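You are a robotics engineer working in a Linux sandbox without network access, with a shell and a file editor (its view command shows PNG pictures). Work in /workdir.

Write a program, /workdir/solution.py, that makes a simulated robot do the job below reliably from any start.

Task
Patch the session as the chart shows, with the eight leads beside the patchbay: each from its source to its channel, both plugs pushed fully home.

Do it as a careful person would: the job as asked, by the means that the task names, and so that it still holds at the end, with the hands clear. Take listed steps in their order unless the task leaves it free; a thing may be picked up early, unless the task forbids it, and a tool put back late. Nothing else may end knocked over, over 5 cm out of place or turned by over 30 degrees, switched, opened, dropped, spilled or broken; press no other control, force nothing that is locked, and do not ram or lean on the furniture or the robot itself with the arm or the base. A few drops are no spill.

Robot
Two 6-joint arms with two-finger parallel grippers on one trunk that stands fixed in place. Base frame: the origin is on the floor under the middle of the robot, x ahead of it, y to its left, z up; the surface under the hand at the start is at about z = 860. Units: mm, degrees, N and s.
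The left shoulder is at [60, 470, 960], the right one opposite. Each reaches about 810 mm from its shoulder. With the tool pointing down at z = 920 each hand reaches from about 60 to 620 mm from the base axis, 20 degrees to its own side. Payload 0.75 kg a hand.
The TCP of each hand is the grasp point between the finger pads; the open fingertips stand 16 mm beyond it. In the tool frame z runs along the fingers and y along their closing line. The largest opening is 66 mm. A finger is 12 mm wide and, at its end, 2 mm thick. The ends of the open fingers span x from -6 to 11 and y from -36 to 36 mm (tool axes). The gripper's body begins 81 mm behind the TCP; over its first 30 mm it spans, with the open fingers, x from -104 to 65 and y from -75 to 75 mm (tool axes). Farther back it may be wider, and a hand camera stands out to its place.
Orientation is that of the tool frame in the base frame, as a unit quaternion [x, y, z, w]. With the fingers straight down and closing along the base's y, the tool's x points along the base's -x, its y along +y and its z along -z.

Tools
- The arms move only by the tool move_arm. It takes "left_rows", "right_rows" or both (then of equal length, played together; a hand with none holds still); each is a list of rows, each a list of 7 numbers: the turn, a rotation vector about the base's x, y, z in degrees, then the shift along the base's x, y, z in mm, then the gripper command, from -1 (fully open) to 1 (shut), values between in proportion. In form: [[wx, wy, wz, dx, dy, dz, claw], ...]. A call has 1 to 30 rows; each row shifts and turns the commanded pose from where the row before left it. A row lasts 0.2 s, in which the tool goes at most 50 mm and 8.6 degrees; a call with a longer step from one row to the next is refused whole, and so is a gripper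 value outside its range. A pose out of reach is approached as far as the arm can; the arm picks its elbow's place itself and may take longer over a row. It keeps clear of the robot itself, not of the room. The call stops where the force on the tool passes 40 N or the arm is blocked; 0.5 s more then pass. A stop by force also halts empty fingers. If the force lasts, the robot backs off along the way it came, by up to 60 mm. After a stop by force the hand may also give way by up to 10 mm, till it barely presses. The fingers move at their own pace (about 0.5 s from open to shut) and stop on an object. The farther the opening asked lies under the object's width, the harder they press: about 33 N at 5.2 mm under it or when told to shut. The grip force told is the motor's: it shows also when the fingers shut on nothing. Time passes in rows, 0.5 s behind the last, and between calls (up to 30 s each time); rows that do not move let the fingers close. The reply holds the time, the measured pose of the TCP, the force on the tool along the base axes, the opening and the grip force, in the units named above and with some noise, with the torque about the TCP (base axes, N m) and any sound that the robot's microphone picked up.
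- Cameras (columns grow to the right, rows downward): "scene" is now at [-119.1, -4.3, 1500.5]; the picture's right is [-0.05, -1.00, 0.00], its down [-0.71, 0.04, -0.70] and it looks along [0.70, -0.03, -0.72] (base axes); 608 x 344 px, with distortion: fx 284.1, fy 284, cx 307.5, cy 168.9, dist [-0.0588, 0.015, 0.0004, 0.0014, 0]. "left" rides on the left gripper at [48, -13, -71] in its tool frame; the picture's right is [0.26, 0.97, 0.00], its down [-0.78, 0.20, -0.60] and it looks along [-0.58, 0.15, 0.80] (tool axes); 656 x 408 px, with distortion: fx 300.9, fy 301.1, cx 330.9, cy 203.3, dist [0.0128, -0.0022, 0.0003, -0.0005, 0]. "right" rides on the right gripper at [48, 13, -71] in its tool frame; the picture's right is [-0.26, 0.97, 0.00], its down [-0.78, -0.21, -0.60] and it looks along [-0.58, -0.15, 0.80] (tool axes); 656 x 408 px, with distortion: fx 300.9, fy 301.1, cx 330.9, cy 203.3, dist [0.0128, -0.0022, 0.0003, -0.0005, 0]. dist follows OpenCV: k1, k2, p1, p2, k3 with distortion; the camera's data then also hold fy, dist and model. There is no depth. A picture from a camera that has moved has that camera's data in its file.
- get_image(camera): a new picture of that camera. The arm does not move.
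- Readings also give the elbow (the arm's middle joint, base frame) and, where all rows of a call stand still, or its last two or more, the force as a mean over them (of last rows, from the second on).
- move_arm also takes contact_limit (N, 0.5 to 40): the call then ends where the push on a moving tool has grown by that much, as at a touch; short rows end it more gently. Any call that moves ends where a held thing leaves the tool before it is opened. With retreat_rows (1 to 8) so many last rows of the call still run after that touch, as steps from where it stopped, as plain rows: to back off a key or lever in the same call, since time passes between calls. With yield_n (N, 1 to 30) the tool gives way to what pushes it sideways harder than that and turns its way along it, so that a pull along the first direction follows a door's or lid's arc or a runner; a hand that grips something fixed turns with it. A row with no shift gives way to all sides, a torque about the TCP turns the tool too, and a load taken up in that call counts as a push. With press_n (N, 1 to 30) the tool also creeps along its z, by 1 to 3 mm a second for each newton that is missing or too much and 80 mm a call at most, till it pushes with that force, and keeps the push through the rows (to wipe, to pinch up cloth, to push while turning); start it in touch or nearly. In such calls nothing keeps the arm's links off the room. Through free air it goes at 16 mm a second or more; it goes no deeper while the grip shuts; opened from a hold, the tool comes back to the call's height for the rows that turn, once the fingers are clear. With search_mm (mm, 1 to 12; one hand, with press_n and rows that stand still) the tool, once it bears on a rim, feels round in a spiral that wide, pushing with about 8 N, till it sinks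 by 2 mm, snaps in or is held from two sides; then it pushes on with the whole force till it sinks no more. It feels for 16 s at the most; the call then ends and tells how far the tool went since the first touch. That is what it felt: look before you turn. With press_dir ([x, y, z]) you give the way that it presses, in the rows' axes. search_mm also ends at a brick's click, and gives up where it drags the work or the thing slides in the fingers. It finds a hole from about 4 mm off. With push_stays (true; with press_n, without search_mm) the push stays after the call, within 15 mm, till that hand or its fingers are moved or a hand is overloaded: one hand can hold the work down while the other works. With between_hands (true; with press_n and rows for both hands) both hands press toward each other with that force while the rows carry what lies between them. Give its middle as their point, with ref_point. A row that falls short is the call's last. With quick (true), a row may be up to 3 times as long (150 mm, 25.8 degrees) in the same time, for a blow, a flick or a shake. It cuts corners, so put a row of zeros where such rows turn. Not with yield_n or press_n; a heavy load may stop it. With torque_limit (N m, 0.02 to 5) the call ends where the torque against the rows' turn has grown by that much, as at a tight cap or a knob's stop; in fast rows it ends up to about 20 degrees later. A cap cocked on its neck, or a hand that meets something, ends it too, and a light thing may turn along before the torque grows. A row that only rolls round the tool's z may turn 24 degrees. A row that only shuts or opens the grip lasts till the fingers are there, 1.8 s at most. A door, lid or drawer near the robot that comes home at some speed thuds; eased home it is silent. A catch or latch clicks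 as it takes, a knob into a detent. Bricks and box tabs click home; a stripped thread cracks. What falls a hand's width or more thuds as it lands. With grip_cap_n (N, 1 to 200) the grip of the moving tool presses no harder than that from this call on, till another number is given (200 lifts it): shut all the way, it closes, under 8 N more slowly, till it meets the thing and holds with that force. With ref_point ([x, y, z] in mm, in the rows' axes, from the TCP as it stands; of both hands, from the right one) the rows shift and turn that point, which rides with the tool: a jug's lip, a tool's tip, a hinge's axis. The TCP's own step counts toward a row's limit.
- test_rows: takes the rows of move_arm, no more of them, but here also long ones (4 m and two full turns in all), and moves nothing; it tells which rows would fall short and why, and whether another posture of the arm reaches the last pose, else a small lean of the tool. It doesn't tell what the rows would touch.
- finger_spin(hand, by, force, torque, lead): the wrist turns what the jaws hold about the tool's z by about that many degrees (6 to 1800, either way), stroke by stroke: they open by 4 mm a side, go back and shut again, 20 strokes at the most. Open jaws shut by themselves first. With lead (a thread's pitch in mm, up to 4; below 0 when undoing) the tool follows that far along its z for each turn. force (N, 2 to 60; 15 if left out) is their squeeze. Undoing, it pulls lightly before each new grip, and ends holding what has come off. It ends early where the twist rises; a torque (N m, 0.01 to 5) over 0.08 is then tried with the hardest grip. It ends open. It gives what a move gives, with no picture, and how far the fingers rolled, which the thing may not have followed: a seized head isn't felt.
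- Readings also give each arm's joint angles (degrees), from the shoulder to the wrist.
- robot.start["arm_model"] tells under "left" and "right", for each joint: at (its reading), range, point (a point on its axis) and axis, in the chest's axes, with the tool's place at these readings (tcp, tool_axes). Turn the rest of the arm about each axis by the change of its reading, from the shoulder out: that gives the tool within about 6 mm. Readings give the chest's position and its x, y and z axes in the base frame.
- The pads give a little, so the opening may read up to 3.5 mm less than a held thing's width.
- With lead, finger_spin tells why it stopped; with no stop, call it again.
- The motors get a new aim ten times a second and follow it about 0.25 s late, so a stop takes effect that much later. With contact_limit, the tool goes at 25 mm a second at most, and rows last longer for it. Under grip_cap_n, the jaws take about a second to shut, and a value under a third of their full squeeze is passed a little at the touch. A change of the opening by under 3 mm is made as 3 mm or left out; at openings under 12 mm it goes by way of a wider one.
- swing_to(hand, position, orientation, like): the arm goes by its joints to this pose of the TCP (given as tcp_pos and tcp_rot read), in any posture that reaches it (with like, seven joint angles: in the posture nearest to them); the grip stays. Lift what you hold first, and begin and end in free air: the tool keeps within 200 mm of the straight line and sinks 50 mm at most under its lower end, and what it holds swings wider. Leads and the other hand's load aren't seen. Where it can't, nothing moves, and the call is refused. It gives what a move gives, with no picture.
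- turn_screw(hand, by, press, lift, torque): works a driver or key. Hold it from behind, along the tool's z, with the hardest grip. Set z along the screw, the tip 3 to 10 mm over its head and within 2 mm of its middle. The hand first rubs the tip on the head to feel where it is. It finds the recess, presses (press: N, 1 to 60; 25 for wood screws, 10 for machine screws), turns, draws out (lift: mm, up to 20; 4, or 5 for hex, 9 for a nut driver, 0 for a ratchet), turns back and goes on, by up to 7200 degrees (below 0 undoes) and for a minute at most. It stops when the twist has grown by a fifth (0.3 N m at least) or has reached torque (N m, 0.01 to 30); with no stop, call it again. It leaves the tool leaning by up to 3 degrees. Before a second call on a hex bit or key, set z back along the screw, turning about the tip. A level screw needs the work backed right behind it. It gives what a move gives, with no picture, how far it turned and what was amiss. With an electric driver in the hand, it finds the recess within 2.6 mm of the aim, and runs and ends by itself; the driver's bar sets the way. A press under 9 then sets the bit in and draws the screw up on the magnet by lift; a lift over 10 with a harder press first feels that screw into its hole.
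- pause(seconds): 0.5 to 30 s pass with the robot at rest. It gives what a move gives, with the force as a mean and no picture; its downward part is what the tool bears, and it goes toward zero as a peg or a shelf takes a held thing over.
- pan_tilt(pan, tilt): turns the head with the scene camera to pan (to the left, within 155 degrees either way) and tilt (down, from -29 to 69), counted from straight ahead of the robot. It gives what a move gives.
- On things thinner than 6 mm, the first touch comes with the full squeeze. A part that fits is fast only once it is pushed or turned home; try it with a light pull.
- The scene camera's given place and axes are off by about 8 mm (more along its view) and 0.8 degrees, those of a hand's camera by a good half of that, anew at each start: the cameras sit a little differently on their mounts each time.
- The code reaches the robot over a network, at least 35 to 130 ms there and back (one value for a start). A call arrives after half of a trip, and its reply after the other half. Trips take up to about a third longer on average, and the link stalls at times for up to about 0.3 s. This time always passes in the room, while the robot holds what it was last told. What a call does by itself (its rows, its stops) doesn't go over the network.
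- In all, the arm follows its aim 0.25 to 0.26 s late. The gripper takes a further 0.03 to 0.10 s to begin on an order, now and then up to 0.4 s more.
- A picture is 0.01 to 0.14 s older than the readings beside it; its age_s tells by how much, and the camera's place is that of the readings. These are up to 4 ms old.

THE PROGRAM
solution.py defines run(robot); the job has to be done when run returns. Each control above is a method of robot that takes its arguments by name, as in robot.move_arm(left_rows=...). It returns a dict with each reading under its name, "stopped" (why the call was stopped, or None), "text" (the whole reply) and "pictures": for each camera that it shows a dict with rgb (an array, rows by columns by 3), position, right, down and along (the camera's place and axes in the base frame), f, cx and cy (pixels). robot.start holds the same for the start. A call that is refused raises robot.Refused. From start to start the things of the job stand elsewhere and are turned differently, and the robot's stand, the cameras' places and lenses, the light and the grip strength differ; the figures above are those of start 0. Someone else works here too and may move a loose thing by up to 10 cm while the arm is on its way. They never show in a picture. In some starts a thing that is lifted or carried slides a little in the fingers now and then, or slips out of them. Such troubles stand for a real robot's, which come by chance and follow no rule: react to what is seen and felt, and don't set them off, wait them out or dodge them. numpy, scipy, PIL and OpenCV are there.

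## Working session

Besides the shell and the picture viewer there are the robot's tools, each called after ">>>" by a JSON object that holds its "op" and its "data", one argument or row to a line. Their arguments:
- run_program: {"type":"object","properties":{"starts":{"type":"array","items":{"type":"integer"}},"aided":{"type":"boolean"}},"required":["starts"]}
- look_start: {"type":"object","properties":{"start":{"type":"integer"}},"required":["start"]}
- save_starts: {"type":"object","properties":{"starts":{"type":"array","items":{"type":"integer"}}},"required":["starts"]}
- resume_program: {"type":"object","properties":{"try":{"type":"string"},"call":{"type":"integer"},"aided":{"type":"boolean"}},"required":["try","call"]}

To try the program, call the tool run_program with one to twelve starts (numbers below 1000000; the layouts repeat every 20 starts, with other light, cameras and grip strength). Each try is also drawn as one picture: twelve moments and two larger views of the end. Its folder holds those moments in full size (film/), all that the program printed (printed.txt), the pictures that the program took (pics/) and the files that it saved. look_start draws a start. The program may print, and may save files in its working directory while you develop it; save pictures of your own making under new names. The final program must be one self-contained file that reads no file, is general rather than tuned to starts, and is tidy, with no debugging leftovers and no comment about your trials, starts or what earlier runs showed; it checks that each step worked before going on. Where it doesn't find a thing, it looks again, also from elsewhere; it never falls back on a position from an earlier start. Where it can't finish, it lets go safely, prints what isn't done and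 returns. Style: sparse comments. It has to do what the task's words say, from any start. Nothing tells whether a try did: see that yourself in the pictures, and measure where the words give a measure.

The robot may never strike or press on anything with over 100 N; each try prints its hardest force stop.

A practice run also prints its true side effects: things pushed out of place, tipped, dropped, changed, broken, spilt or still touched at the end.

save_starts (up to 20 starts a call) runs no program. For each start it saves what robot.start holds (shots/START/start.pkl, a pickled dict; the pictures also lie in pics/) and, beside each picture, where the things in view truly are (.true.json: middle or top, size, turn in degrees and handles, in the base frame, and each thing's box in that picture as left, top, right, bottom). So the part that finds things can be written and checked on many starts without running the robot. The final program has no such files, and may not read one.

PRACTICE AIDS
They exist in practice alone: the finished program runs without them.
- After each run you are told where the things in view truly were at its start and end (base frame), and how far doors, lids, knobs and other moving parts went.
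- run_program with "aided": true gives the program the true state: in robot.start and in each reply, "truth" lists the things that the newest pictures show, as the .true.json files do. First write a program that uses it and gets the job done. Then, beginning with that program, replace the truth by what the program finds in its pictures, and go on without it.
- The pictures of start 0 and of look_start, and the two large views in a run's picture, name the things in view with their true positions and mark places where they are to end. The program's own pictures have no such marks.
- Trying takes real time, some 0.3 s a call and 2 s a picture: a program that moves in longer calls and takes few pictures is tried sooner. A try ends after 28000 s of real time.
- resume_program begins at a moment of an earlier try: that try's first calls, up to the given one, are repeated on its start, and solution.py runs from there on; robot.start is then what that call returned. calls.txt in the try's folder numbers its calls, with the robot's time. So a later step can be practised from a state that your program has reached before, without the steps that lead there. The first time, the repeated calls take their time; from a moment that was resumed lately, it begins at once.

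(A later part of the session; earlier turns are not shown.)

```bash
cd /workdir && sed -n 1,380p src/p6_job.py
```

```text
class Job:
    def __init__(self, robot):
        self.robot = robot
        self.hands = {1: Hand(robot, "left"), -1: Hand(robot, "right")}
        self.loose = {colour: [] for colour in CHART}
        self.seated, self.proud, self.reach, self.sides = {}, {}, {}, {}
        self.caught, self.fast, self.stalls = set(), set(), dict.fromkeys(JACKS, 0)
        self.bay, self.setbacks = None, 0

    def standing(self, colour):
        return [key for key in self.seated if self.seated[key] == colour]

    def done(self, colour):
        return all(self.seated.get(key) == colour and not self.proud[key] for key in goals_of(colour))

    def anchor(self, colour, but=None):
        return next((jack(*key) for key in self.standing(colour) if key != but), None)

    def disturb(self, colour, but=None, more=()):
        """From here on, the places of the lead's loose plugs are mere guesses."""
        places = [*more, *(plug.middle for plug in self.loose[colour] if plug is not but)]
        self.loose[colour] = [Plug(np.r_[place[:2], floor_at(place) + RADIUS], -EX, 0.0) for place in places]

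    def clearance(self, place, axes, gap, but=None):
        """Distance of the hand from what it could hit, for one pose or many. The fingertips may slide along a wall."""
        points = place[..., None, :] + hand_points(gap) @ np.swapaxes(axes, -1, -2)
        rods = [(jack(*key), jack(*key) + UP * (height + self.proud[key]), radius)
                for key in self.seated if key is not but for height, radius in ((28, RADIUS), (58 if self.proud[key] > 5 else 42, 4))]
        for plug in sum(self.loose.values(), []):
            if plug is not but and np.linalg.norm(place - plug.middle, axis=-1).min() < 120:
                rods += [(plug.middle - 10 * plug.axis, plug.middle + 15 * plug.axis, RADIUS), (plug.middle, tip_of(plug), 2)]
        wanted = but.middle if isinstance(but, Plug) else np.zeros(3)
        front, back = wanted[0] + 2 * RADIUS if hangs(wanted) else -np.inf, max(200, wanted[0] + 80)
        rooms = np.min([outside_fixtures(points, front, back)] + [outside_rod(points, *rod) for rod in rods], 0)
        return (rooms + np.interp(hand_points(gap)[:, 2], (-30, 4), (0, 6))).min(-1)

    def liked(self):
        """A turn of the hand that differs from try to try, so that what failed isn't just repeated."""
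        return (0, 30, -30)[self.setbacks % 3]

    def nearest_hand(self, spot):
        return min(self.hands.values(), key=lambda hand: np.linalg.norm(hand.shoulder() - spot) - hand.side * spot[1])

    def use(self, hand):
        """Takes the other hand out of the way."""
        other = self.hands[-hand.side]
        if other.side * other.pose()[0][1] < 290:
            self.rest(other)
        return hand

    def rest(self, hand):
        hand.rise(150)
        hand.go(hand.within_reach(np.array([-50, hand.side * 350, 170]), upright(hand.side * 140)), pace=48)

    def scene(self):
        return View(self.robot.get_image(camera="scene")["pictures"]["scene"])

    def bay_has_moved(self):
        if self.bay is None:
            return True
        view, (origin, yaw, _) = self.scene(), self.bay
        note("log", "bay", *find_bay(view), find_bay(view, origin, [yaw], (12, 12))[2])  #DEV
        return find_bay(view)[2] > max(find_bay(view, origin, [yaw - 2, yaw, yaw + 2], (12, 12))[2] + 0.1, 0.4)

    def look(self, hand):
        view = hand.look()
        if hand.marks < 6 and self.bay_has_moved():
            raise Trouble("the patchbay has moved")
        return view

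    def set_out(self):
        """Finds the patchbay, sets each hand's readings right by it, and looks for the leads."""
        for hand in self.hands.values():
            hand.rise(150)
            hand.go((hand.shoulder() + about_z(-15 * hand.side) @ [210, 0, 150], upright(180)), gap=OPEN)
        for pan in (25, -25, 0, 0):
            bay = find_bay(self.scene())
            note("log", "bay", *bay)  #DEV
            if bay[2] > 0.28:
                break
            self.robot.pan_tilt(pan=pan, tilt=48)
        else:
            raise Trouble("the patchbay is not to be seen")
        self.loose = {colour: [] for colour in CHART}
        for hand in self.hands.values():
            hand.expect_bay(*bay[:2])
            self.calibrate(hand)
            for distance in (275, 430):
                self.survey(hand, np.array([10, hand.side * distance, -43]), CHART)
        self.reach = {key: {side for side, hand in self.hands.items() if self.stance(hand, key, gripped(GRIP_ANGLE - 2), swings=np.zeros(1)) is not None}
                      for key in JACKS}
        self.bay = bay
        for colour, plugs in sorted(self.loose.items(), key=lambda item: not item[1]):
            emptier = -1 if sum(np.sign(list(self.sides.values()))) > 0 else 1
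            self.sides[colour] = np.mean([plug.middle[1] for plug in plugs]) if plugs else self.sides.get(colour, 400 * emptier)

    def calibrate(self, hand):
        views = [hand.snap()]
        for bearing in (180, 150, 210):
            hand.go(hand.within_reach(np.array([-30, hand.side * 300, 140]), upright(bearing, -15)))
            views.append(hand.snap())
            shift = mount_shift([view.at(hand.mount.place, hand.mount.axes) for view in views], hand.gap)
            note("log", "mount", shift)  #DEV
            if shift is not None:
                hand.mount_shift = shift
                break
        for distance, height, bearing in ((160, 135, 80), (130, 170, 100), (190, 150, 60)):
            hand.go(hand.within_reach(np.array([-20, hand.side * distance, height]), upright(hand.side * bearing, -10)))
            view = hand.look(anew=True)
            if hand.marks:
                hand.white = hand.white + white_of(view)
                return
        raise Trouble("a hand's camera doesn't find the patchbay")

    def survey(self, hand, spot, colours, bearing=180):
        options = []
        for swing, lean in product(range(-30, 31, 30), (25, 15)) if hangs(spot) else product(range(-120, 121, 30), (-15, 5)):
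            axes = upright(bearing + swing, lean)
            place = spot - axes @ [-24, 0, 125 if hangs(spot) else 150]
            options.append((abs(swing - self.liked()) / 30 + (lean > 0) + max(25 - self.clearance(place, axes, OPEN), 0), place, axes))
        for _, place, axes in sorted(options, key=lambda option: option[0]):
            if hand.joints_for(place, axes) is not None:
                hand.go(*hand.over_cords(place, axes), (place, axes), gap=OPEN, pace=48)
                return self.sight(hand.look(), colours, spot, 230)
        return []

    def sight(self, view, colours, around, within):
        """Notes the loose plugs that a view shows, and returns them."""
        def is_standing(plug, colour):
            ray = unit(plug.middle - view.place)
            return any(outside_rod(plug.middle, jack(*key), jack(*key) + UP * TIP, 10) < 0 or self.seated[key] == colour
                       and np.linalg.norm(np.cross(self.expected(key).middle - view.place, ray)) < 13 for key in self.seated)

        def confirmed(plug, colour):
            alike = [old.quality for old in self.loose[colour] if np.linalg.norm(plug.middle - old.middle) < 14 and plug.axis @ old.axis > 0.9]
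            return plug._replace(quality=max([plug.quality] + alike))

        seen = []
        for colour in colours:
            fresh = [confirmed(plug, colour) for plug in loose_plugs(view, colour, around, within)]
            fresh = [plug for plug in fresh if plug.quality > SURE and not is_standing(plug, colour)]
            note("plugs", view, colour, fresh)  #DEV
            old = [plug for plug in self.loose[colour]
                   if all(np.linalg.norm(plug.middle - new.middle) > 18 for new in fresh)]
            self.loose[colour] = (fresh + old)[:2 - len(self.standing(colour))]
            seen += [plug for plug in self.loose[colour] if any(plug is new for new in fresh)]
        return seen

    def find(self, colour):
        """The loose plugs of a lead, the one to be taken first ahead. Where it has been handled, they are looked for anew."""
        known, standing = self.loose[colour], self.standing(colour)
        if sum(plug.quality > SURE for plug in known) < 2:
            guess = max((plug.middle for plug in known), key=lambda middle: abs(middle[1]), default=np.array([0, self.sides[colour], -43]))
            for key in standing:
                away = (guess - jack(*key)) * [1, 1, 0]
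                guess = guess - unit(away + 1e-6) * max(np.linalg.norm(away) - 210, 0)
            spots = [np.array([x, y, RADIUS + floor_at([x, y])]) for x in (-60, 100) for y in range(-480, 481, 120) if x < 0 or abs(y) > 200]
            spots = [spot for spot in spots if all(np.linalg.norm(spot - jack(*key)) < 280 for key in standing)]
            spots = [guess] + sorted(spots, key=lambda spot: np.linalg.norm(spot - guess))
            edge = [np.array([-115, jack(*key)[1] + np.sign(guess[1]) * aside, -110]) for key in standing for aside in (60, -90)]
            spots = spots[:2] + edge[:1] + spots[2:3] + edge[1:] + spots[3:] * bool(self.setbacks or not standing)
            for spot in spots:
                hand = self.use(self.nearest_hand(spot))
                if self.survey(hand, spot, [colour], hand.side * (180 if hangs(spot) else 120)):
                    break
            self.loose[colour] = [plug for plug in self.loose[colour] if plug.quality > SURE]
        cramped = any(abs(plug.middle[1]) < 240 for plug in self.loose[colour])
        return sorted(self.loose[colour], key=lambda plug: abs(plug.middle[1]), reverse=not cramped)

    def grasp(self, hand, plug):
        """The tool's pose and opening for a loose plug, chosen to keep clear of what is around it, or None."""
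        level, options = unit(np.cross(plug.axis + 1e-3 * EX, UP)), []
        level = unit(np.cross(np.cross(plug.axis, level), plug.axis))
        for angle, roll, skew in product((28, 40, 55, 65, 73, 81, 90, 100, 108), range(-180, 180, 10), (0, -12, 12)):
            axes = tool_axes(plug.axis, turn(plug.axis * np.radians(roll)) @ level, angle)
            slant = np.degrees(np.arccos(np.clip(-axes[2, 2], -1, 1)))
            if slant < 50:
                cost = 0.06 * angle + 1.5 * (angle > 30) + (slant / 25) ** 2 + 4 * abs(axes[2, 1]) + 0.2 * abs(skew)
                options.append((cost, axes @ about_z(skew)))
        if not options:
            return None
        costs, axes = (np.array(part) for part in zip(*options))
        costs, choices = costs + min(self.setbacks, 3) * np.sin(axes[:, :2, 0] @ about_z(100 * self.setbacks)[0, :2] * 3), []
        for gap in (30, 22):
            corners = plug.middle + (hand_points(gap)[:8] - PAD) @ axes.swapaxes(1, 2)
            short = np.clip((floor_at(plug.middle) - corners[..., 2]).max(1), 0, 0 if hangs(plug.middle) else None) / -axes[:, 2, 2]
            places = plug.middle - axes @ PAD - axes[..., 2] * short[:, None]
            room = np.min([self.clearance(places - axes[..., 2] * back, axes, gap, plug) for back in (0, 12, 30, 55)], 0)
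            total = costs + 0.3 * (30 - gap) + np.clip(10 - room, 0, None) + 0.5 * short + 3 * np.clip(short - 4, 0, None)
            choices += [choice for choice in zip(total, room, places, axes, [gap] * len(axes)) if choice[1] > 5.5 - 0.8 * self.setbacks]
        for cost, room, place, axes, gap in sorted(choices, key=lambda choice: choice[0])[:300]:
            if all(hand.joints_for(place - axes[:, 2] * back, axes) is not None for back in (0, 30, 55)):
                note("log", "grasp", cost, room, gap, np.degrees(np.arccos(np.clip([axes[:, 2] @ plug.axis, -axes[2, 2]], -1, 1))))  #DEV
                return place, axes, gap
        return None

    def pick(self, hand, colour, plug, grasp):
        for _ in range(2):
            place, axes, gap = grasp
            hover = hand.within_reach(place - axes[:, 2] * 55 + axes[:, 0] * 20 * (axes[:, 0] @ plug.axis) ** 2, axes)
            wide = next((wide for wide in (OPEN, 50) if self.clearance(*hover, wide, plug) > 8), 36)
            above = hand.within_reach(np.r_[hover[0][:2], max(hover[0][2] + 40, 85)], axes)
            hand.go(*hand.over_cords(*above), above, hover, gap=wide)
            seen = self.sight(hand.look(), [colour], plug.middle, 70)
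            if not seen:
                self.disturb(colour)
                raise Trouble("a plug is not where it was")
            before, plug = plug, min(seen, key=lambda other: np.linalg.norm(other.middle - plug.middle))
            grasp = self.grasp(hand, plug)
            if grasp is None:
                raise Trouble("a plug can't be gripped where it lies")
            if np.linalg.norm(plug.middle - before.middle) < 25 and np.linalg.norm(turn_of(grasp[1] @ axes.T)) < 0.45:
                break
        place, axes, gap = grasp
        self.disturb(colour, but=plug)
        hand.go(*[(place - axes[:, 2] * back, axes) for back in (50, 42, 28, 22, 14)], gap=gap, pace=14)
        hand.settle(place - UP, axes, matter=(1, 1, 0))
        hand.grip(0)
        hand.hold(plug, self.anchor(colour), self.setbacks < 4)
        place, axes = hand.pose()
        rises = (20, max(40, (40 if floor_at(plug.middle) else 85) - place[2]))
        hand.ease(*[hand.within_reach(place + unit(UP - axes[:, 2]) * rise, axes) for rise in rises], touching=True)
        self.inspect(hand, colour, 4, 8)

    def rake(self, hand, plug):
        """Draws a plug that leaves the fingers no room into the open, with the shut fingertips. Tells whether it could."""
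        shaft = np.r_[(plug.middle + plug.axis * (COLLAR + 8))[:2], floor_at(plug.middle) + 2.5]
        away = unit(np.cross(plug.axis + 1e-3 * EX, UP))
        away *= np.sign(away @ (plug.middle - EX * 120))
        stroke = away * np.clip((shaft[0] + 85) / max(-away[0], 0.01), 12, 34)
        bearings = sorted(heading(away) + np.array([90, -90]), key=lambda bearing: abs(wrap(bearing - hand.inward(shaft))))
        for behind, tilt, bearing in product((11, 8, 6, 4), (18, 28), bearings):
            axes = turn(np.cross(UP, away) * np.radians(tilt)) @ upright(bearing)
            start = shaft - away * behind - axes @ [5.5, 0, 16]
            places = start + np.array([UP * 110, UP * 45, UP * 14, 0 * UP, stroke, stroke + UP * 50])
            rooms = [self.clearance(place, axes, 0, plug) for place in places]
            if min(rooms[:4]) > 6.5 and min(rooms) > 0 and all(hand.joints_for(place, axes) is not None for place in places):
                break
        else:
            return False
        note("log", "RAKE", behind, tilt, bearing, np.array(rooms))  #DEV
        above, near, over, down, end, clear = [(place, axes) for place in places]
        self.use(hand).go(*hand.over_cords(*above), above, near, gap=0)
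        hand.look()
        hand.settle(*over)
        hand.go(down, down, end, end, clear, pace=12)
        return True

    def inspect(self, hand, colour, slide, swing):
        """Measures anew how the plug sits in the fingers, if need be with the hand turned aside. Returns the view."""
        for aside in (25, -50, 25):
            if not hand.holds():
                raise Trouble("the plug has slipped out")
            seen = hand.look()
            view = seen.within(*hand.pose())
            held = held_plug(view, colour, hand.held, slide, swing)
            sure = held.quality > (0.2 if np.linalg.norm(tip_of(held) - tip_of(hand.held)) < 1.5 * slide else 0.33)
            if held.quality < 0.4:
                other = max((held_plug(view, colour, gripped(angle), 7, 20) for angle in (-20, 20, 60, 100)), key=lambda plug: plug.quality)
                if other.quality > max(held.quality + 0.04, 0.33):
                    held, sure = other, True
            note("held", hand, view, colour, held)  #DEV
            if sure:
                hand.held = held
                return seen
            place, axes = hand.pose()
            hand.go(hand.within_reach(place + UP * 12, about_z(aside) @ axes))
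        self.lay_down(hand, colour)
        raise Trouble("the plug can't be seen in the fingers")

    def lay_down(self, hand, colour):
        """Puts the held plug on the desk beside the patchbay, or as near to there as its cord allows."""
        spot, axes = np.array([20, hand.side * 235, 45]), upright(hand.side * 120, -10)
        for key in self.standing(colour):
            if np.linalg.norm((spot - jack(*key))[:2]) > SPAN + 20:
                spot, axes = np.array([-90, jack(*key)[1] + hand.side * 100, 45]), upright(hand.side * 90)
        with suppress(Snag):
            if hand.anchor is None:
                self.dangle(hand, colour, hand.side * 120, 40)
            hand.ease(*hand.over_panel(spot, axes), hand.within_reach(spot, axes))
        place, axes = hand.pose()
        lowest = floor_at(hand.tip()) + RADIUS + max(-(axes @ tip_of(hand.held))[2], 15)
        places = [np.r_[place[:2], height] for height in np.arange(lowest, place[2], 8)]
        place = next((low for low in places if self.clearance(low, axes, 24) > 2), place)
        hand.go(hand.within_reach(place, axes))
        hand.grip(24, grip_cap_n=200)
        hand.held = None
        self.disturb(colour, more=[place])
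        hand.withdraw()

    def straighten(self, hand, colour, key, goal):
        """Swings the plug toward the line of the fingers, by its tip against a side of the patchbay. Tells whether it could."""
        held, anchors, options = hand.held, [jack(*key) + UP * 50 for key in self.standing(colour)], []
        leans = {max(hand_angle(held) + dip - 90, 0): dip for dip in (0, 10, 20, 30)}
        for (x, y, bearing), z, lean in product(wall_spots(), (-32, -22), leans):
            poses = pivoting(held, np.array([x, y, z]), bearing, lean, goal)
            place, axes = poses[0]
            room = self.clearance(*map(np.array, zip(*poses)), 12).min()
            boot = place + axes @ (held.middle + held.axis * (BOOT - 12))
            stretch = max((np.linalg.norm(boot - anchor) for anchor in anchors), default=0)
            cost = ((30 - leans[lean]) / 12) ** 2 + 0.6 * max(7 - room, 0) + 0.08 * (z + 32) + 0.5 * (bearing % 90 > 0)
            cost += np.linalg.norm(place - hand.pose()[0]) / 100 + np.linalg.norm(place - jack(*key)) / 200
            cost += (max(stretch - 220, 0) / 8 if anchors else -x / 40) + 1.5 * (abs(bearing) < 45)
            if room > -1 and stretch < 250:
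                options.append((cost, room, leans[lean], poses, about_z(bearing) @ -EX))
        choices = []
        for cost, room, dip, poses, out in sorted(options, key=lambda option: option[0]):
            if choices and cost > min(choice[0] for choice in choices):
                break
            (place, axes), (last, last_axes) = poses[0], poses[-1]
            before = [(place + out * 22 + UP * 60, axes), (place + out * 20 + UP * 10, axes), (place + out * 18, axes)]
            after = [(last, last_axes), (last, last_axes), (last + out * 12 + UP * 5, last_axes), (last + out * 14 + UP * 45, last_axes)]
            if all(hand.joints_for(*pose) is not None for pose in before[:1] + poses[::3] + after[-1:]):
                coil = hand.wound + hand.winding(hand.path([*hand.over_panel(*before[0]), before[0]], 100))
                choices.append((cost + max(abs(coil) - 195, 0) / 8, before, poses, after))
        if not choices:
            return False
        cost, before, poses, after = min(choices, key=lambda choice: choice[0])
        note("log", "pivot", cost, len(choices), 0, poses[0][0] + poses[0][1] @ tip_of(held), goal)  #DEV
        hand.ease(*hand.over_panel(*before[0]), *before)
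        hand.go(*poses, pace=10, grip_cap_n=10)
        hand.held = gripped(goal + 7, held.middle)
        hand.go(*after[:-1], touching=True, pace=25, grip_cap_n=200)
        hand.ease(after[-1])
        self.inspect(hand, colour, 4, 12)
        return True

    def stance(self, hand, key, held, anchor=None, swings=np.arange(-60, 61, 10)):
        """The bearing from which the hand holds a plug upright in a jack, clear of the plugs around it, or None."""
        target, sweeps = jack(*key), 0 * swings
        bearings = hand.inward(target) + swings
        if hand.held and hand.anchor is not None:
            coils, sweeps = hand.winding_to(target, swings)
        else:
            anchor = np.array([15, hand.side * 230, 0]) if anchor is None else anchor
            coils = wrap(wound(anchor, target, upright(hand.inward(target))) - swings)
        rooms = np.array([self.clearance(*poised(held, bearing, target - UP * HOME_DEPTH), 24, key) for bearing in bearings])
        costs = 0.05 * np.abs(swings - self.liked()) + np.clip(10 - rooms, 0, None)
        costs += 0.07 * np.clip(np.abs(coils) - 125, 0, None) + 0.01 * np.abs(sweeps)
        for bearing in bearings[np.argsort(costs)]:
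            if all(hand.joints_for(*poised(held, bearing, target + UP * z)) is not None for z in (25, -36)):
                return bearing
        return None

    def dangle(self, hand, colour, bearing, farther=0):
        """Lifts a lead clear of the desk by its held plug, then lets the other plug down beside the patchbay."""
        others = [hand.side * plug.middle[1] - 30 for other in CHART if other != colour for plug in self.loose[other]]
        out = np.clip(min([y for y in others if y > 0], default=np.inf), 245, 285) + farther
        top, (place, axes) = np.array([0.6 * self.liked(), hand.side * out, DANGLE_HEIGHT]), hand.pose()
        lifted = top - axes @ tip_of(hand.held)
        poses = [(np.r_[place[:2], lifted[2]], axes)] * bool(floor_at(place) == 0) + [(lifted, axes)]
        poses += [poised(hand.held, bearing, tip) for tip in (top, top - [0, hand.side * 25, 60])]
        self.sides[colour], self.loose[colour] = top[1], []
        self.disturb(colour, more=[top - [0, hand.side * 50, 0]])
        hand.ease(*[hand.within_reach(*pose) for pose in poses])

    def detour(self, hand, target, bearing):
        """Points on the way to a jack that keep the cord from winding round the hand."""
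        if hand.anchor is None:
            return []
        first, sweep = heading(hand.pose()[0] - hand.anchor), hand.winding_to(target, bearing - hand.inward(target))[1]
        note("log", "wound", hand.wound, *hand.winding_to(target, bearing - hand.inward(target)), "swing", bearing - hand.inward(target))  #DEV
        shares = np.linspace(0, 1, int(abs(sweep) / 75) + 2)[1:-1] if abs(sweep) > 130 else []
        return [hand.anchor + about_z(first + sweep * share) @ EX * 58 for share in shares]

    def carry(self, hand, colour, target, bearing):
        """Takes the held plug to just over a jack, no higher than the plugs on the way ask."""
        if hand.anchor is None:
            self.dangle(hand, colour, bearing)
        here, way = hand.tip(), self.detour(hand, target, bearing)
        crowded = any(outside_rod(jack(*key), here * [1, 1, 0], target * [1, 1, 0] + 1e-3, 55) < 0 for key in self.seated)
        high = bool(crowded and np.linalg.norm((here - target)[:2]) > 15 or way and self.seated)
        place, axes = hand.pose()
        height = hand.headroom(target) if high else 25
        poses = [(place + UP * (height - 10 - here[2]), axes)] * bool(here[2] < height - 15)
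        tips = [np.r_[point[:2], 75] for point in way] + [target + UP * height] * high + [target + UP * 24]
        poses += [poised(hand.held, bearing, tip) for tip in tips]
        hand.ease(*[hand.within_reach(*pose) for pose in poses])
```

```bash
cd /workdir && sed -n 381,760p src/p6_job.py; cat d_tail.py
```

```text
    def insert(self, hand, colour, key, bearing, regripped=False):
        """Sets the held plug into a jack. In its goal it is pushed home at once, unless the cord may have been drawn round it."""
        target, is_goal = jack(*key), key in goals_of(colour)

        def at(z, aside=0):
            return poised(hand.held, bearing, target + aside + UP * z)

        self.carry(hand, colour, target, bearing)
        views = [self.inspect(hand, colour, 3, 6)]
        if not hand.marks:
            self.take_bearings(hand, at(65)[0], bearing)
            hand.go(at(24))
            views = []
        note("log", "   now wound", hand.wound)  #DEV
        if not ANGLES[0] < hand_angle(hand.held) < ANGLES[1] + 5:
            raise Trouble("the plug sits askew in the fingers")
        if is_goal and self.stalls[key]:
            self.clear_jack(hand, key, at)
            views = []
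        self.enter(hand, colour, key, at, views)
        self.seated[key], self.proud[key] = colour, max(HOME_DEPTH + hand.tip()[2], 5)
        if is_goal and not (regripped or self.stalls[key] or abs(hand.wound) > 115):
            self.bear_down(hand, key, *at(-HOME_DEPTH))
            if 4 < self.proud[key] < 7:
                self.draw_out(hand, key)
                raise Trouble("something lies under the plug")
        else:
            hand.go(hand.pose(), touching=True)
        self.let_go(hand)

    def leeway(self, hand, at, step):
        """As much of a step aside from a jack as there is room for."""
        for share in (1, 0.8, 0.6, 0.4):
            part = step * share * min(1, 21 / max(abs(step[1]), 1))
            if self.clearance(*at(1, part), 12) > 4 and all(hand.joints_for(*at(z, part)) is not None for z in (1, 9)):
                return part
        return 0 * step

    def clear_jack(self, hand, key, at):
        """Lifts the plug out of any loop, brings it down beside the jack and pushes the cords away all round with its tip."""
        count, height = self.stalls[key], hand.headroom(jack(*key))
        beside = self.leeway(hand, at, EX * np.sign(jack(*key)[0]) * (22 if count % 2 else -22))
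        hand.ease(*[hand.within_reach(*pose) for pose in (at(height), at(height, beside), at(24, beside), at(9, beside))])
        self.look(hand)
        rays = [self.leeway(hand, at, about_z(60 * k + 30 * count) @ EX * 27) for k in range(6)]
        note("log", "   star", beside, np.array(rays)[:, :2].ravel())  #DEV
        hand.go(at(1.5, beside), *[at(1.5, step) for ray in rays for step in (0, ray, ray)], at(9, rays[-1]), pace=14)

    def enter(self, hand, colour, key, at, views):
        """Feeds the plug into the jack by sight, short of the catch. Cords beside its goal are swept off first."""
        target, sweeps, before = jack(*key), [24, 32] * (key in goals_of(colour)), np.zeros(3)
        hand.go(at(9), pace=10)
        for _ in range(11):
            views.append(self.look(hand))
            held = held_plug(views[-1].within(*hand.pose()), colour, hand.held, 2, 4)
            note("log", "   refit", tip_of(held) - tip_of(hand.held), held.quality, hand.marks)  #DEV
            if held.quality > 0.33 and np.linalg.norm(tip_of(held) - tip_of(hand.held)) > 1.8:
                hand.held = held
            off = hand.tip() - target
            note("tip", hand, colour, key)  #DEV
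            if off[2] < -4 and np.linalg.norm(off[:2]) < 4:
                return hand.go(at(-PARKED_DEPTH), pace=5, push=7, touching=True)
            self.mind_tether(hand, target, off, before)
            cord = self.cord_in_the_way(views, target, colour) if sweeps else None
            views, before, sweeps = [], off, sweeps if cord else []
            if cord:
                start, end = (self.leeway(hand, at, cord[0] * far) for far in (min(cord[1] - 10, -4), sweeps.pop(0)))
                hand.go(at(7, start), at(1, start), at(1, end), at(9, end), at(9), pace=8)
            elif off[2] > 6 or np.linalg.norm(off[:2]) > 1.6:
                hand.go(at(3.5), pace=10, touching=off[2] < 1)
            else:
                hand.go(at(-9), pace=7)
        raise Trouble("the plug doesn't enter")

    def mind_tether(self, hand, target, off, before):
        """Gives in where the plug is held back the same way twice running, and bars the jacks that are as far."""
        if min(np.linalg.norm(off[:2]), np.linalg.norm(before[:2])) > 4.5 and unit(off[:2]) @ unit(before[:2]) > 0.7:
            back, (place, axes) = unit(off * [1, 1, 0]), hand.pose()
            hand.barred |= {key for key in JACKS if (jack(*key) - target) @ back < 20}
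            hand.go(hand.within_reach(place + back * 20 + UP * 15, axes), touching=True)
            raise Trouble("the plug is held back")

    def cord_in_the_way(self, views, target, colour):
        """The way from a jack to a cord that would get under the plug's collar, and its distance, or None."""
        cords = [cord_beside(view, target, {colour, *self.seated.values()}) for view in views]
        note("log", "   cords", [(round(cord[0], 2), round(heading(cord[1])), float(cord[2])) for cord in cords])  #DEV
        cords = [cord for cord in cords if cord[0] > (0.3 if self.setbacks else 0.45)]
        return max(cords, key=lambda cord: cord[0])[1:] if cords else None

    def let_go(self, hand):
        hand.held = None
        hand.grip(24)
        hand.withdraw()

    def expected(self, key):
        return Plug(jack(*key) + UP * (COLLAR + self.proud[key]), -UP, 0.0)

    def gauge(self, view, key, tolerance=2.2, sure=0.25):
        """The plug in a jack as a view shows it, or else as it was left. Notes how far it stands proud."""
        plug = standing_plug(view, self.seated[key], jack(*key))
        note("standing", view, self.seated[key], key, plug)  #DEV
        height = plug.middle[2] - SEATED_HEIGHT
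        if plug.quality < sure:
            return self.expected(key)
        self.proud[key] = 0 if key in self.caught and height < tolerance else max(height, DOUBTED)
        return plug

    def take_bearings(self, hand, place, bearing):
        """Sets the hand's readings right by a steep view of the panel."""
        pose = hand.within_reach(place, upright(bearing, 10))
        if hand.held:
            hand.ease(pose)
        else:
            hand.go(*hand.over_cords(*pose), pose, gap=OPEN, pace=48)
        hand.look()
        if hand.marks < 8:
            hand.look(anew=True)

    def hover(self, hand, key):
        """Brings the open fingers over a standing plug. Returns the plug and the tool's axes for it."""
        held = gripped(GRIP_ANGLE, PAD)
        bearing = self.stance(hand, key, held, self.anchor(self.seated[key], key))
        if bearing is None:
            self.reach[key] = self.reach[key] - {hand.side} or {-hand.side}
            raise Trouble("a jack is out of reach")
        place, axes = poised(held, bearing, jack(*key) - UP * PARKED_DEPTH)
        near = hand.within_reach(place - axes[:, 2] * 50, axes)
        if np.linalg.norm(hand.pose()[0] - near[0]) > 55 or hand.marks < 8 or self.setbacks:
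            self.take_bearings(hand, jack(*key) * EY - upright(bearing, 10) @ [-10, 0, 140], bearing)
        hand.go(near, gap=28, pace=48)
        return self.gauge(self.look(hand), key), axes

    def close_at(self, hand, key, plug, place, axes):
        hand.go((place - axes[:, 2] * 22, axes), (place - axes[:, 2] * 12, axes), gap=28, pace=14)
        hand.settle(place, axes)
        hand.grip(0)
        if hand.gap < 4 and not plug.quality:
            self.caught.discard(key)
            self.disturb(self.seated.pop(key), more=[plug.middle])
            raise Trouble("a plug has left its jack")

    def pull(self, hand, key):
        """Takes a plug out of the jack in which it stands."""
        plug, axes = self.hover(hand, key)
        self.close_at(hand, key, plug, plug.middle - axes @ PAD, axes)
        hand.hold(plug, self.anchor(self.seated[key], key), self.setbacks < 3)
        self.draw_out(hand, key)

    def draw_out(self, hand, key):
        """Draws the held plug straight up out of its jack. One that holds so fast as to lift the patchbay is home."""
        (place, axes), heard = hand.pose(), hand.heard
        hand.go((place + UP * 9, axes), pace=4, push=-11 if self.proud[key] < 8 else -3, touching=True)
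        hand.go((place + UP * 20, axes), pace=6, push=-3, touching=True)
        if hand.force[2] < -16:
            hand.go((place, axes), pace=5, push=22 * (key in self.caught), touching=True)
            hand.go(hand.pose(), touching=True)
            if key in self.caught:
                self.proud[key] = 0
                self.fast.add(key)
            self.let_go(hand)
            raise Trouble("a plug doesn't come out")
        hand.heard = heard
        self.caught.discard(key)
        del self.seated[key]
        hand.ease(hand.within_reach(place + UP * 44, axes), touching=True)

    def press(self, colour):
        """Pushes a standing plug home: the fingers shut on its boot and bear on its body. One that won't go is taken out."""
        key, hand = min(((key, self.hands[side]) for key in self.standing(colour) if self.proud[key] for side in self.reach[key]),
                        key=lambda pair: np.linalg.norm(pair[1].pose()[0] - jack(*pair[0])))
        plug, axes = self.hover(self.use(hand), key)
        if not self.proud[key]:
            return hand.withdraw()
        self.close_at(hand, key, plug, plug.middle - axes @ BEYOND + UP * 4, axes)
        if hand.gap < 1:
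            raise Trouble("the fingers missed the plug")
        note("log", "closed at", hand.pose()[0] + hand.pose()[1] @ BEYOND - plug.middle, "gap", hand.gap)  #DEV
        self.bear_down(hand, key, jack(*key) + UP * COLLAR - axes @ BEYOND, axes, shove=True)
        self.let_go(hand)
        if self.proud[key]:
            self.pull(hand, key)
            raise Trouble("the plug doesn't go home")

    def bear_down(self, hand, key, home, axes, shove=False):
        """Rocks a plug down, harder each time, till it snaps home or stalls. Where it jams, the aim moves against the side load."""
        snaps, push, aside, rock = hand.heard.count("snap"), 16, np.zeros(3), 1.5
        for _ in range(8):
            aim, before = home + aside + UP * max(hand.pose()[0][2] - home[2] - 10, -3), self.proud[key]
            try:
                hand.go(*[(aim + rock * step, axes) for step in (EX, EY, -EX, -EY, 0)], pace=10, push=push, touching=True)
                felt, whole = hand.force[2], np.linalg.norm(hand.force)
            except Trouble:
                felt = whole = 43
            view, off, snapped = hand.look(), hand.pose()[0] - home, hand.heard.count("snap") > snaps
            if snapped:
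                self.caught.add(key)
            self.proud[key] = 0 if key in self.caught else max(off[2] + 2, 2)
            self.gauge(view, key, 1.2 if push > 24 and not snapped else 2.2, 0.3 if snapped else 0.2)
            note("log", "   pushed", off, round(push), round(felt), snapped, self.proud[key], aside[:2])  #DEV
            firm = felt > 30 or felt > 24 and whole > 34
            if snapped or off[2] < -9 or push > 40 or firm and self.proud[key] < (1 if shove else 7):
                break
            if self.proud[key] > max(before - 2, 7) and push != 16:
                aside, rock = np.clip(aside - 1.2 * off * [1, 1, 0], -5, 5), min(rock + 1, 4)
            push = 50 if firm and self.proud[key] < 7 else min(push + np.clip(min(33 - felt, 36 - whole), -10, 7), 37)
        if firm and self.proud[key] < 0.8:
            self.caught.add(key)
            self.proud[key] = 0
        self.stalls[key] += self.proud[key] > 0
        hand.go(hand.pose(), touching=True)

    def tow(self, colour):
        """Takes the lead's standing plug out again, so that the loose one can be laid in the open."""
        key = self.standing(colour)[0]
        self.pull(self.use(min((self.hands[side] for side in self.reach[key]), key=lambda hand: -hand.side * self.sides[colour])), key)

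    def place(self, hand, colour):
        """Sets the held plug into the next jack of the lead's route."""
        goal = GRIP_ANGLE - 8
        while way := route(colour, hand.side, self.seated, self.reach, hand.barred)[1]:
            note("log", "route", way)  #DEV
            key, angle = way[len(self.standing(colour))][0], hand_angle(hand.held)
            if ANGLES[0] < angle < ANGLES[1]:
                bearing = self.stance(hand, key, hand.held, hand.anchor)
                if bearing is not None:
                    return self.insert(hand, colour, key, bearing)
                hand.barred.add(key)
            elif ANGLES[1] <= angle < 118 and goal > 5 and self.straighten(hand, colour, key, goal):
                goal -= 6
            else:
                break
        self.lay_down(hand, colour)
        raise Trouble("the plug has to be gripped anew")

    def shift(self, colour):
        """Takes a plug that stands in a spare jack on to its goal."""
        standing, goals, moves = self.standing(colour), goals_of(colour), []
        for key, (goal, other_goal) in product(standing, (goals, goals[::-1])):
            if key not in goals and goal not in self.seated and self.reach[key] & self.reach[goal]:
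                other = next((other for other in standing if other != key), other_goal)
                cost = winding([(key, goal), (other, other_goal)]) + 3 * max(np.linalg.norm(jack(*goal) - jack(*other)) - SPAN, 0)
                moves.append((cost + 300 * (not self.reach[other] & self.reach[other_goal]), key, goal))
        if not moves:
            raise Trouble("a goal is taken or out of reach")
        _, key, goal = min(moves)
        hand = self.use(min((self.hands[side] for side in self.reach[key] & self.reach[goal]),
                            key=lambda hand: np.linalg.norm(hand.shoulder() - jack(*goal))))
        self.pull(hand, key)
        bearing = self.stance(hand, goal, hand.held, hand.anchor)
        if bearing is None:
            self.reach[goal] = self.reach[goal] - {hand.side} or {-hand.side}
            raise Trouble("a jack is out of reach")
        self.insert(hand, colour, goal, bearing, regripped=True)

    def advance(self, colour):
        """Moves one plug of the lead a stage on."""
        standing = self.standing(colour)
        for hand in self.hands.values():
            if hand.held:
                return self.place(hand, colour)
        if len(standing) == 2:
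            return self.press(colour) if set(standing) == set(goals_of(colour)) else self.shift(colour)
        plugs = self.find(colour)
        for plug in plugs:
            hand = self.nearest_hand(plug.middle)
            if route(colour, hand.side, self.seated, self.reach)[1] is None:
                return self.tow(colour) if set(standing) & set(goals_of(colour)) else self.shift(colour)
            grasp = self.grasp(hand, plug)
            if grasp:
                return self.pick(self.use(hand), colour, plug, grasp)
        if self.setbacks < 7 and any(self.rake(self.nearest_hand(plug.middle), plug) for plug in plugs if not hangs(plug.middle)):
            self.setbacks += 1
            return self.disturb(colour)
        if not standing or standing[0] in self.fast or standing[0] in self.caught and not self.setbacks:
            self.disturb(colour)
            raise Trouble("no plug of the lead can be gripped")
        self.tow(colour)

    def recover(self, colour, snagged):
        """Gets the hands clear after a step that failed. Where the patchbay may have moved, it has to be found anew."""
        for hand in self.hands.values():
            with suppress(Trouble):
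                if hand.held and not hand.holds():
                    hand.held = None
                    self.disturb(colour, more=[hand.pose()[0]])
                if hand.gap < 20:
                    hand.grip(0 if hand.held else 26, grip_cap_n=200)
                if not snagged:
                    hand.rise(90)
        if snagged or self.bay_has_moved():
            self.empty_hands(colour)
            self.bay = None

    def empty_hands(self, colour):
        for hand in self.hands.values():
            if hand.held:
                with suppress(Trouble):
                    self.lay_down(hand, colour)
            if hand.gap < 20:
                hand.held = None
                hand.grip(26, grip_cap_n=200)

    def patch(self, colour):
        self.setbacks = 0
        for _ in range(24):
            if self.done(colour) or self.setbacks > 9:
                break
            try:
                if self.bay is None:
                    self.set_out()
                self.advance(colour)
            except Trouble as trouble:
                note("log", "TROUBLE", trouble)  #DEV
                self.setbacks += 1
                self.recover(colour, isinstance(trouble, Snag))
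            note("point", colour, self.proud and {key[0][0] + str(key[1]): self.seated[key][:2] + str(round(self.proud[key])) for key in self.seated})  #DEV
        self.empty_hands(colour)

    def review(self):
        """Looks the patchbay over. If a plug was heard to come out, those that can't be seen are put down for another push."""
        unsure = {key for key in self.seated if not self.proud[key]}
        for y in (114, 38, -38, -114):
            place = np.array([-95, y, 105])
            hand = self.use(self.nearest_hand(place))
            pose = hand.within_reach(place, upright(180, 10))
            hand.go(*hand.over_cords(*pose), pose, gap=OPEN, pace=48)
            view = hand.look()
            unsure -= {key for key in unsure if abs(jack(*key)[1] - y) < 100 and self.gauge(view, key, 2.6, 0.3).quality}
        note("log", "unsure", unsure)  #DEV
        for hand in self.hands.values():
            if "pop" in hand.heard:
                self.proud.update(dict.fromkeys(unsure, DOUBTED))
            hand.heard = ""

    def work(self):
        self.set_out()
        order = working_order(self.sides, self.reach)
        note("log", "order", order, {side: "".join(key[0][0] + str(key[1]) for key in JACKS if side in self.reach[key]) for side in (1, -1)})  #DEV
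        note("point", "start")  #DEV
        self.patch_all(order)

    def patch_all(self, order):
        for lap in range(3):
            for colour in order:
                if not self.done(colour):
                    if self.bay_has_moved():
                        self.bay = None
                    self.patch(colour)
            with suppress(Trouble):
                self.review()
            if all(map(self.done, order)):
                break


def run(robot):
    job = Job(robot)
    try:
        job.work()
    except Trouble as trouble:
        print("Stopped:", trouble)
    for hand in job.hands.values():
        with suppress(Trouble):
            job.rest(hand)
    left = [colour for colour in CHART if not job.done(colour)]
    print("Not patched: " + ", ".join(left) if left else "All eight leads are patched.")
import os, pickle, time, traceback
np.set_printoptions(precision=1, suppress=True, linewidth=220)
class Dev:
    troubles=0; most=99; until=1e9; log=None; calls=[]; n=0; robot=None; recs=[]; last=None; truth=None; job=None; clock=0; t0=time.time()
def dlog(*a):
    if Dev.log is None: Dev.log=open('log.txt','w'); os.makedirs('im',exist_ok=True)
    print(f'[{Dev.n} {Dev.clock:.0f}]',*[round(float(x),2) if isinstance(x,float) else x for x in a],file=Dev.log,flush=True)
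class Spy:
    def __init__(s,robot): s._r=robot; s.start=robot.start; s.Refused=robot.Refused
    def __getattr__(s,k):
        f=getattr(s._r,k)
        def call(**kw):
            r=f(**kw); Dev.n+=1; Dev.clock=r.get('clock',Dev.clock)
            if Dev.clock>Dev.until: raise RuntimeError('out of time')
            Dev.calls.append((Dev.n,k,kw,{a:b for a,b in r.items() if a not in('pictures','text')}))
            if k=='get_image':
                c=kw['camera']; p=r['pictures'][c]; Dev.last=f'im/{Dev.n:04d}_{c[0]}.png'
                cv2.imwrite(Dev.last,p['rgb'][...,::-1]); T=r.get('truth'); Dev.truth=T['things'] if isinstance(T,dict) else T
            elif k=='move_arm':
                h='left' if 'left_rows' in kw else 'right'
                dlog('mv',h[0],len(kw[h+'_rows']),{a:b for a,b in kw.items() if 'rows' not in a and a!='press_dir'} or '',np.array(r[h+'_tcp_pos']),'F',np.array(r[h+'_contact_force']),'gap',r[h+'_finger_gap'],r[h+'_grip_force'],r['stopped'] or '',r.get('heard') or '',r.get(f'the {h} tool went since the first touch') or '')
            return r
        return call
def rec(kind,view,**kw):
    Dev.recs.append(dict(kind=kind,file=Dev.last,pic={k:v for k,v in view.picture.items() if k!='rgb'},place=view.place,axes=view.axes,white=Dev.job.hands[1 if Dev.last[-5]=='l' else -1].white,truth=Dev.truth,**kw))
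def note(kind,*a):
    if kind=='log':
        dlog(*a)
        if a[0]=='TROUBLE':
            Dev.troubles+=1
            if Dev.troubles>=Dev.most: raise RuntimeError('enough troubles')
    elif kind=='path':
        h,path=a
        if Dev.job:
            c=[Dev.job.clearance(*h.pose(q),h.gap) if h.pose(q)[0][0]>-100 else 99 for q in path]
            if min(c)<3: dlog('   tight',np.array(c).round())
    elif kind=='look':
        h,prior,view,reach,fit=a
        if fit: dlog('   look',h.name[0],h.pose()[0],'marks',fit[2:],'reach',reach,'moved',view.place-prior.place)
        rec('look',view,pose=h.pose(),hand=h.name,prior=(prior.place,prior.axes),seated=dict(Dev.job.seated))
    elif kind=='plugs':
        view,c,P=a
        if P: dlog('   plugs',c,[(p.middle.round(),round(heading(p.axis)),round(np.degrees(np.arcsin(p.axis[2]))),round(float(p.quality),2)) for p in P])
    elif kind=='held':
        h,view,c,p=a; place,axes=h.pose()
        dlog('   held',p.middle,'angle',hand_angle(p),'side',float(np.degrees(p.axis[1])),'q',float(p.quality),'tip',place+axes@(p.middle+p.axis*TIP),[((h.frame()[1].T@(t['centre']-h.frame()[0])).round().astype(int).tolist(),t['tilt']) for t in Dev.truth or [] if t['name']==c+' patch plug'])
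        rec('held',view,colour=c,pose=(place,axes),plug=tuple(p),hand=h.name)
    elif kind=='standing':
        view,c,key,p=a; o,F,_=Dev.job.hands[1 if Dev.last[-5]=='l' else -1].frame(); T=[t for t in Dev.truth or [] if t['name']==c+' patch plug']
        t=min(T,key=lambda t:np.linalg.norm(t['centre']-(o+F@jack(*key)))) if T else None
        dlog('   standing',c,key,p.middle-jack(*key)-UP*COLLAR,np.degrees(p.axis[:2]),'q',float(p.quality),t and (t['centre'],t['tilt']))
        rec('standing',view,colour=c,key=key,plug=tuple(p))
    elif kind=='tip':
        h,c,key=a; p,A=h.pose(); H=h.held or gripped(GRIP_ANGLE,BEYOND); o,F,_=h.frame(); T=[t for t in Dev.truth or [] if t['name']==c+' patch plug']
        t=min(T,key=lambda t:np.linalg.norm(t['centre']-(o+F@p))) if T else None
        dlog('T',key,'tip',p+A@tip_of(H)-jack(*key),'lean',np.degrees((A@H.axis)[:2]),t and (t['centre'],t['tilt']))
    elif kind=='point':
        job=Dev.job; state=dict(job.__dict__,robot=None,hands={k:dict(h.__dict__,robot=None,chain=None,mount=(h.mount.place,h.mount.axes)) for k,h in job.hands.items()})
        def plain(x):
            if isinstance(x,Plug): return ('Plug',)+tuple(x)
            if isinstance(x,dict): return {k:plain(v) for k,v in x.items()}
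            if isinstance(x,list): return [plain(v) for v in x]
            return x
        pickle.dump((Dev.n,plain(state)),open(f'ck_{Dev.n:04d}.pkl','wb')); dlog('== point',*a); pickle.dump(Dev.recs,open('recs.pkl','wb'))
def dev_job(robot,resume=None):
    spy=Spy(robot)
    if resume:
        folder=resume.rsplit('/',1)[0]
        spy.start=pickle.load(open(f'/workdir/runs/{folder}/start.pkl','rb'))
    pickle.dump(dict(spy.start),open('start.pkl','wb'))
    job=Dev.job=Job(spy)
    if resume:
        def full(x):
            if isinstance(x,tuple) and x and isinstance(x[0],str) and x[0]=='Plug': return Plug(*x[1:])
            if isinstance(x,dict): return {k:full(v) for k,v in x.items()}
            if isinstance(x,list): return [full(v) for v in x]
            return x
        Dev.n,state=pickle.load(open(f'/workdir/runs/{resume}.pkl','rb')); state=full(state)
        for k,h in job.hands.items(): h.__dict__.update({a:b for a,b in state['hands'][k].items() if a not in('robot','chain','mount')})
        job.__dict__.update({a:b for a,b in state.items() if a not in('robot','hands')})
    return job
def dev_run(robot,f,resume=None):
    try: f(dev_job(robot,resume))
    except Exception: dlog(traceback.format_exc()); print(traceback.format_exc()[-600:])
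    finally: pickle.dump(Dev.recs,open('recs.pkl','wb')); pickle.dump(Dev.calls,open('calls.pkl','wb')); dlog('real',time.time()-Dev.t0)
```

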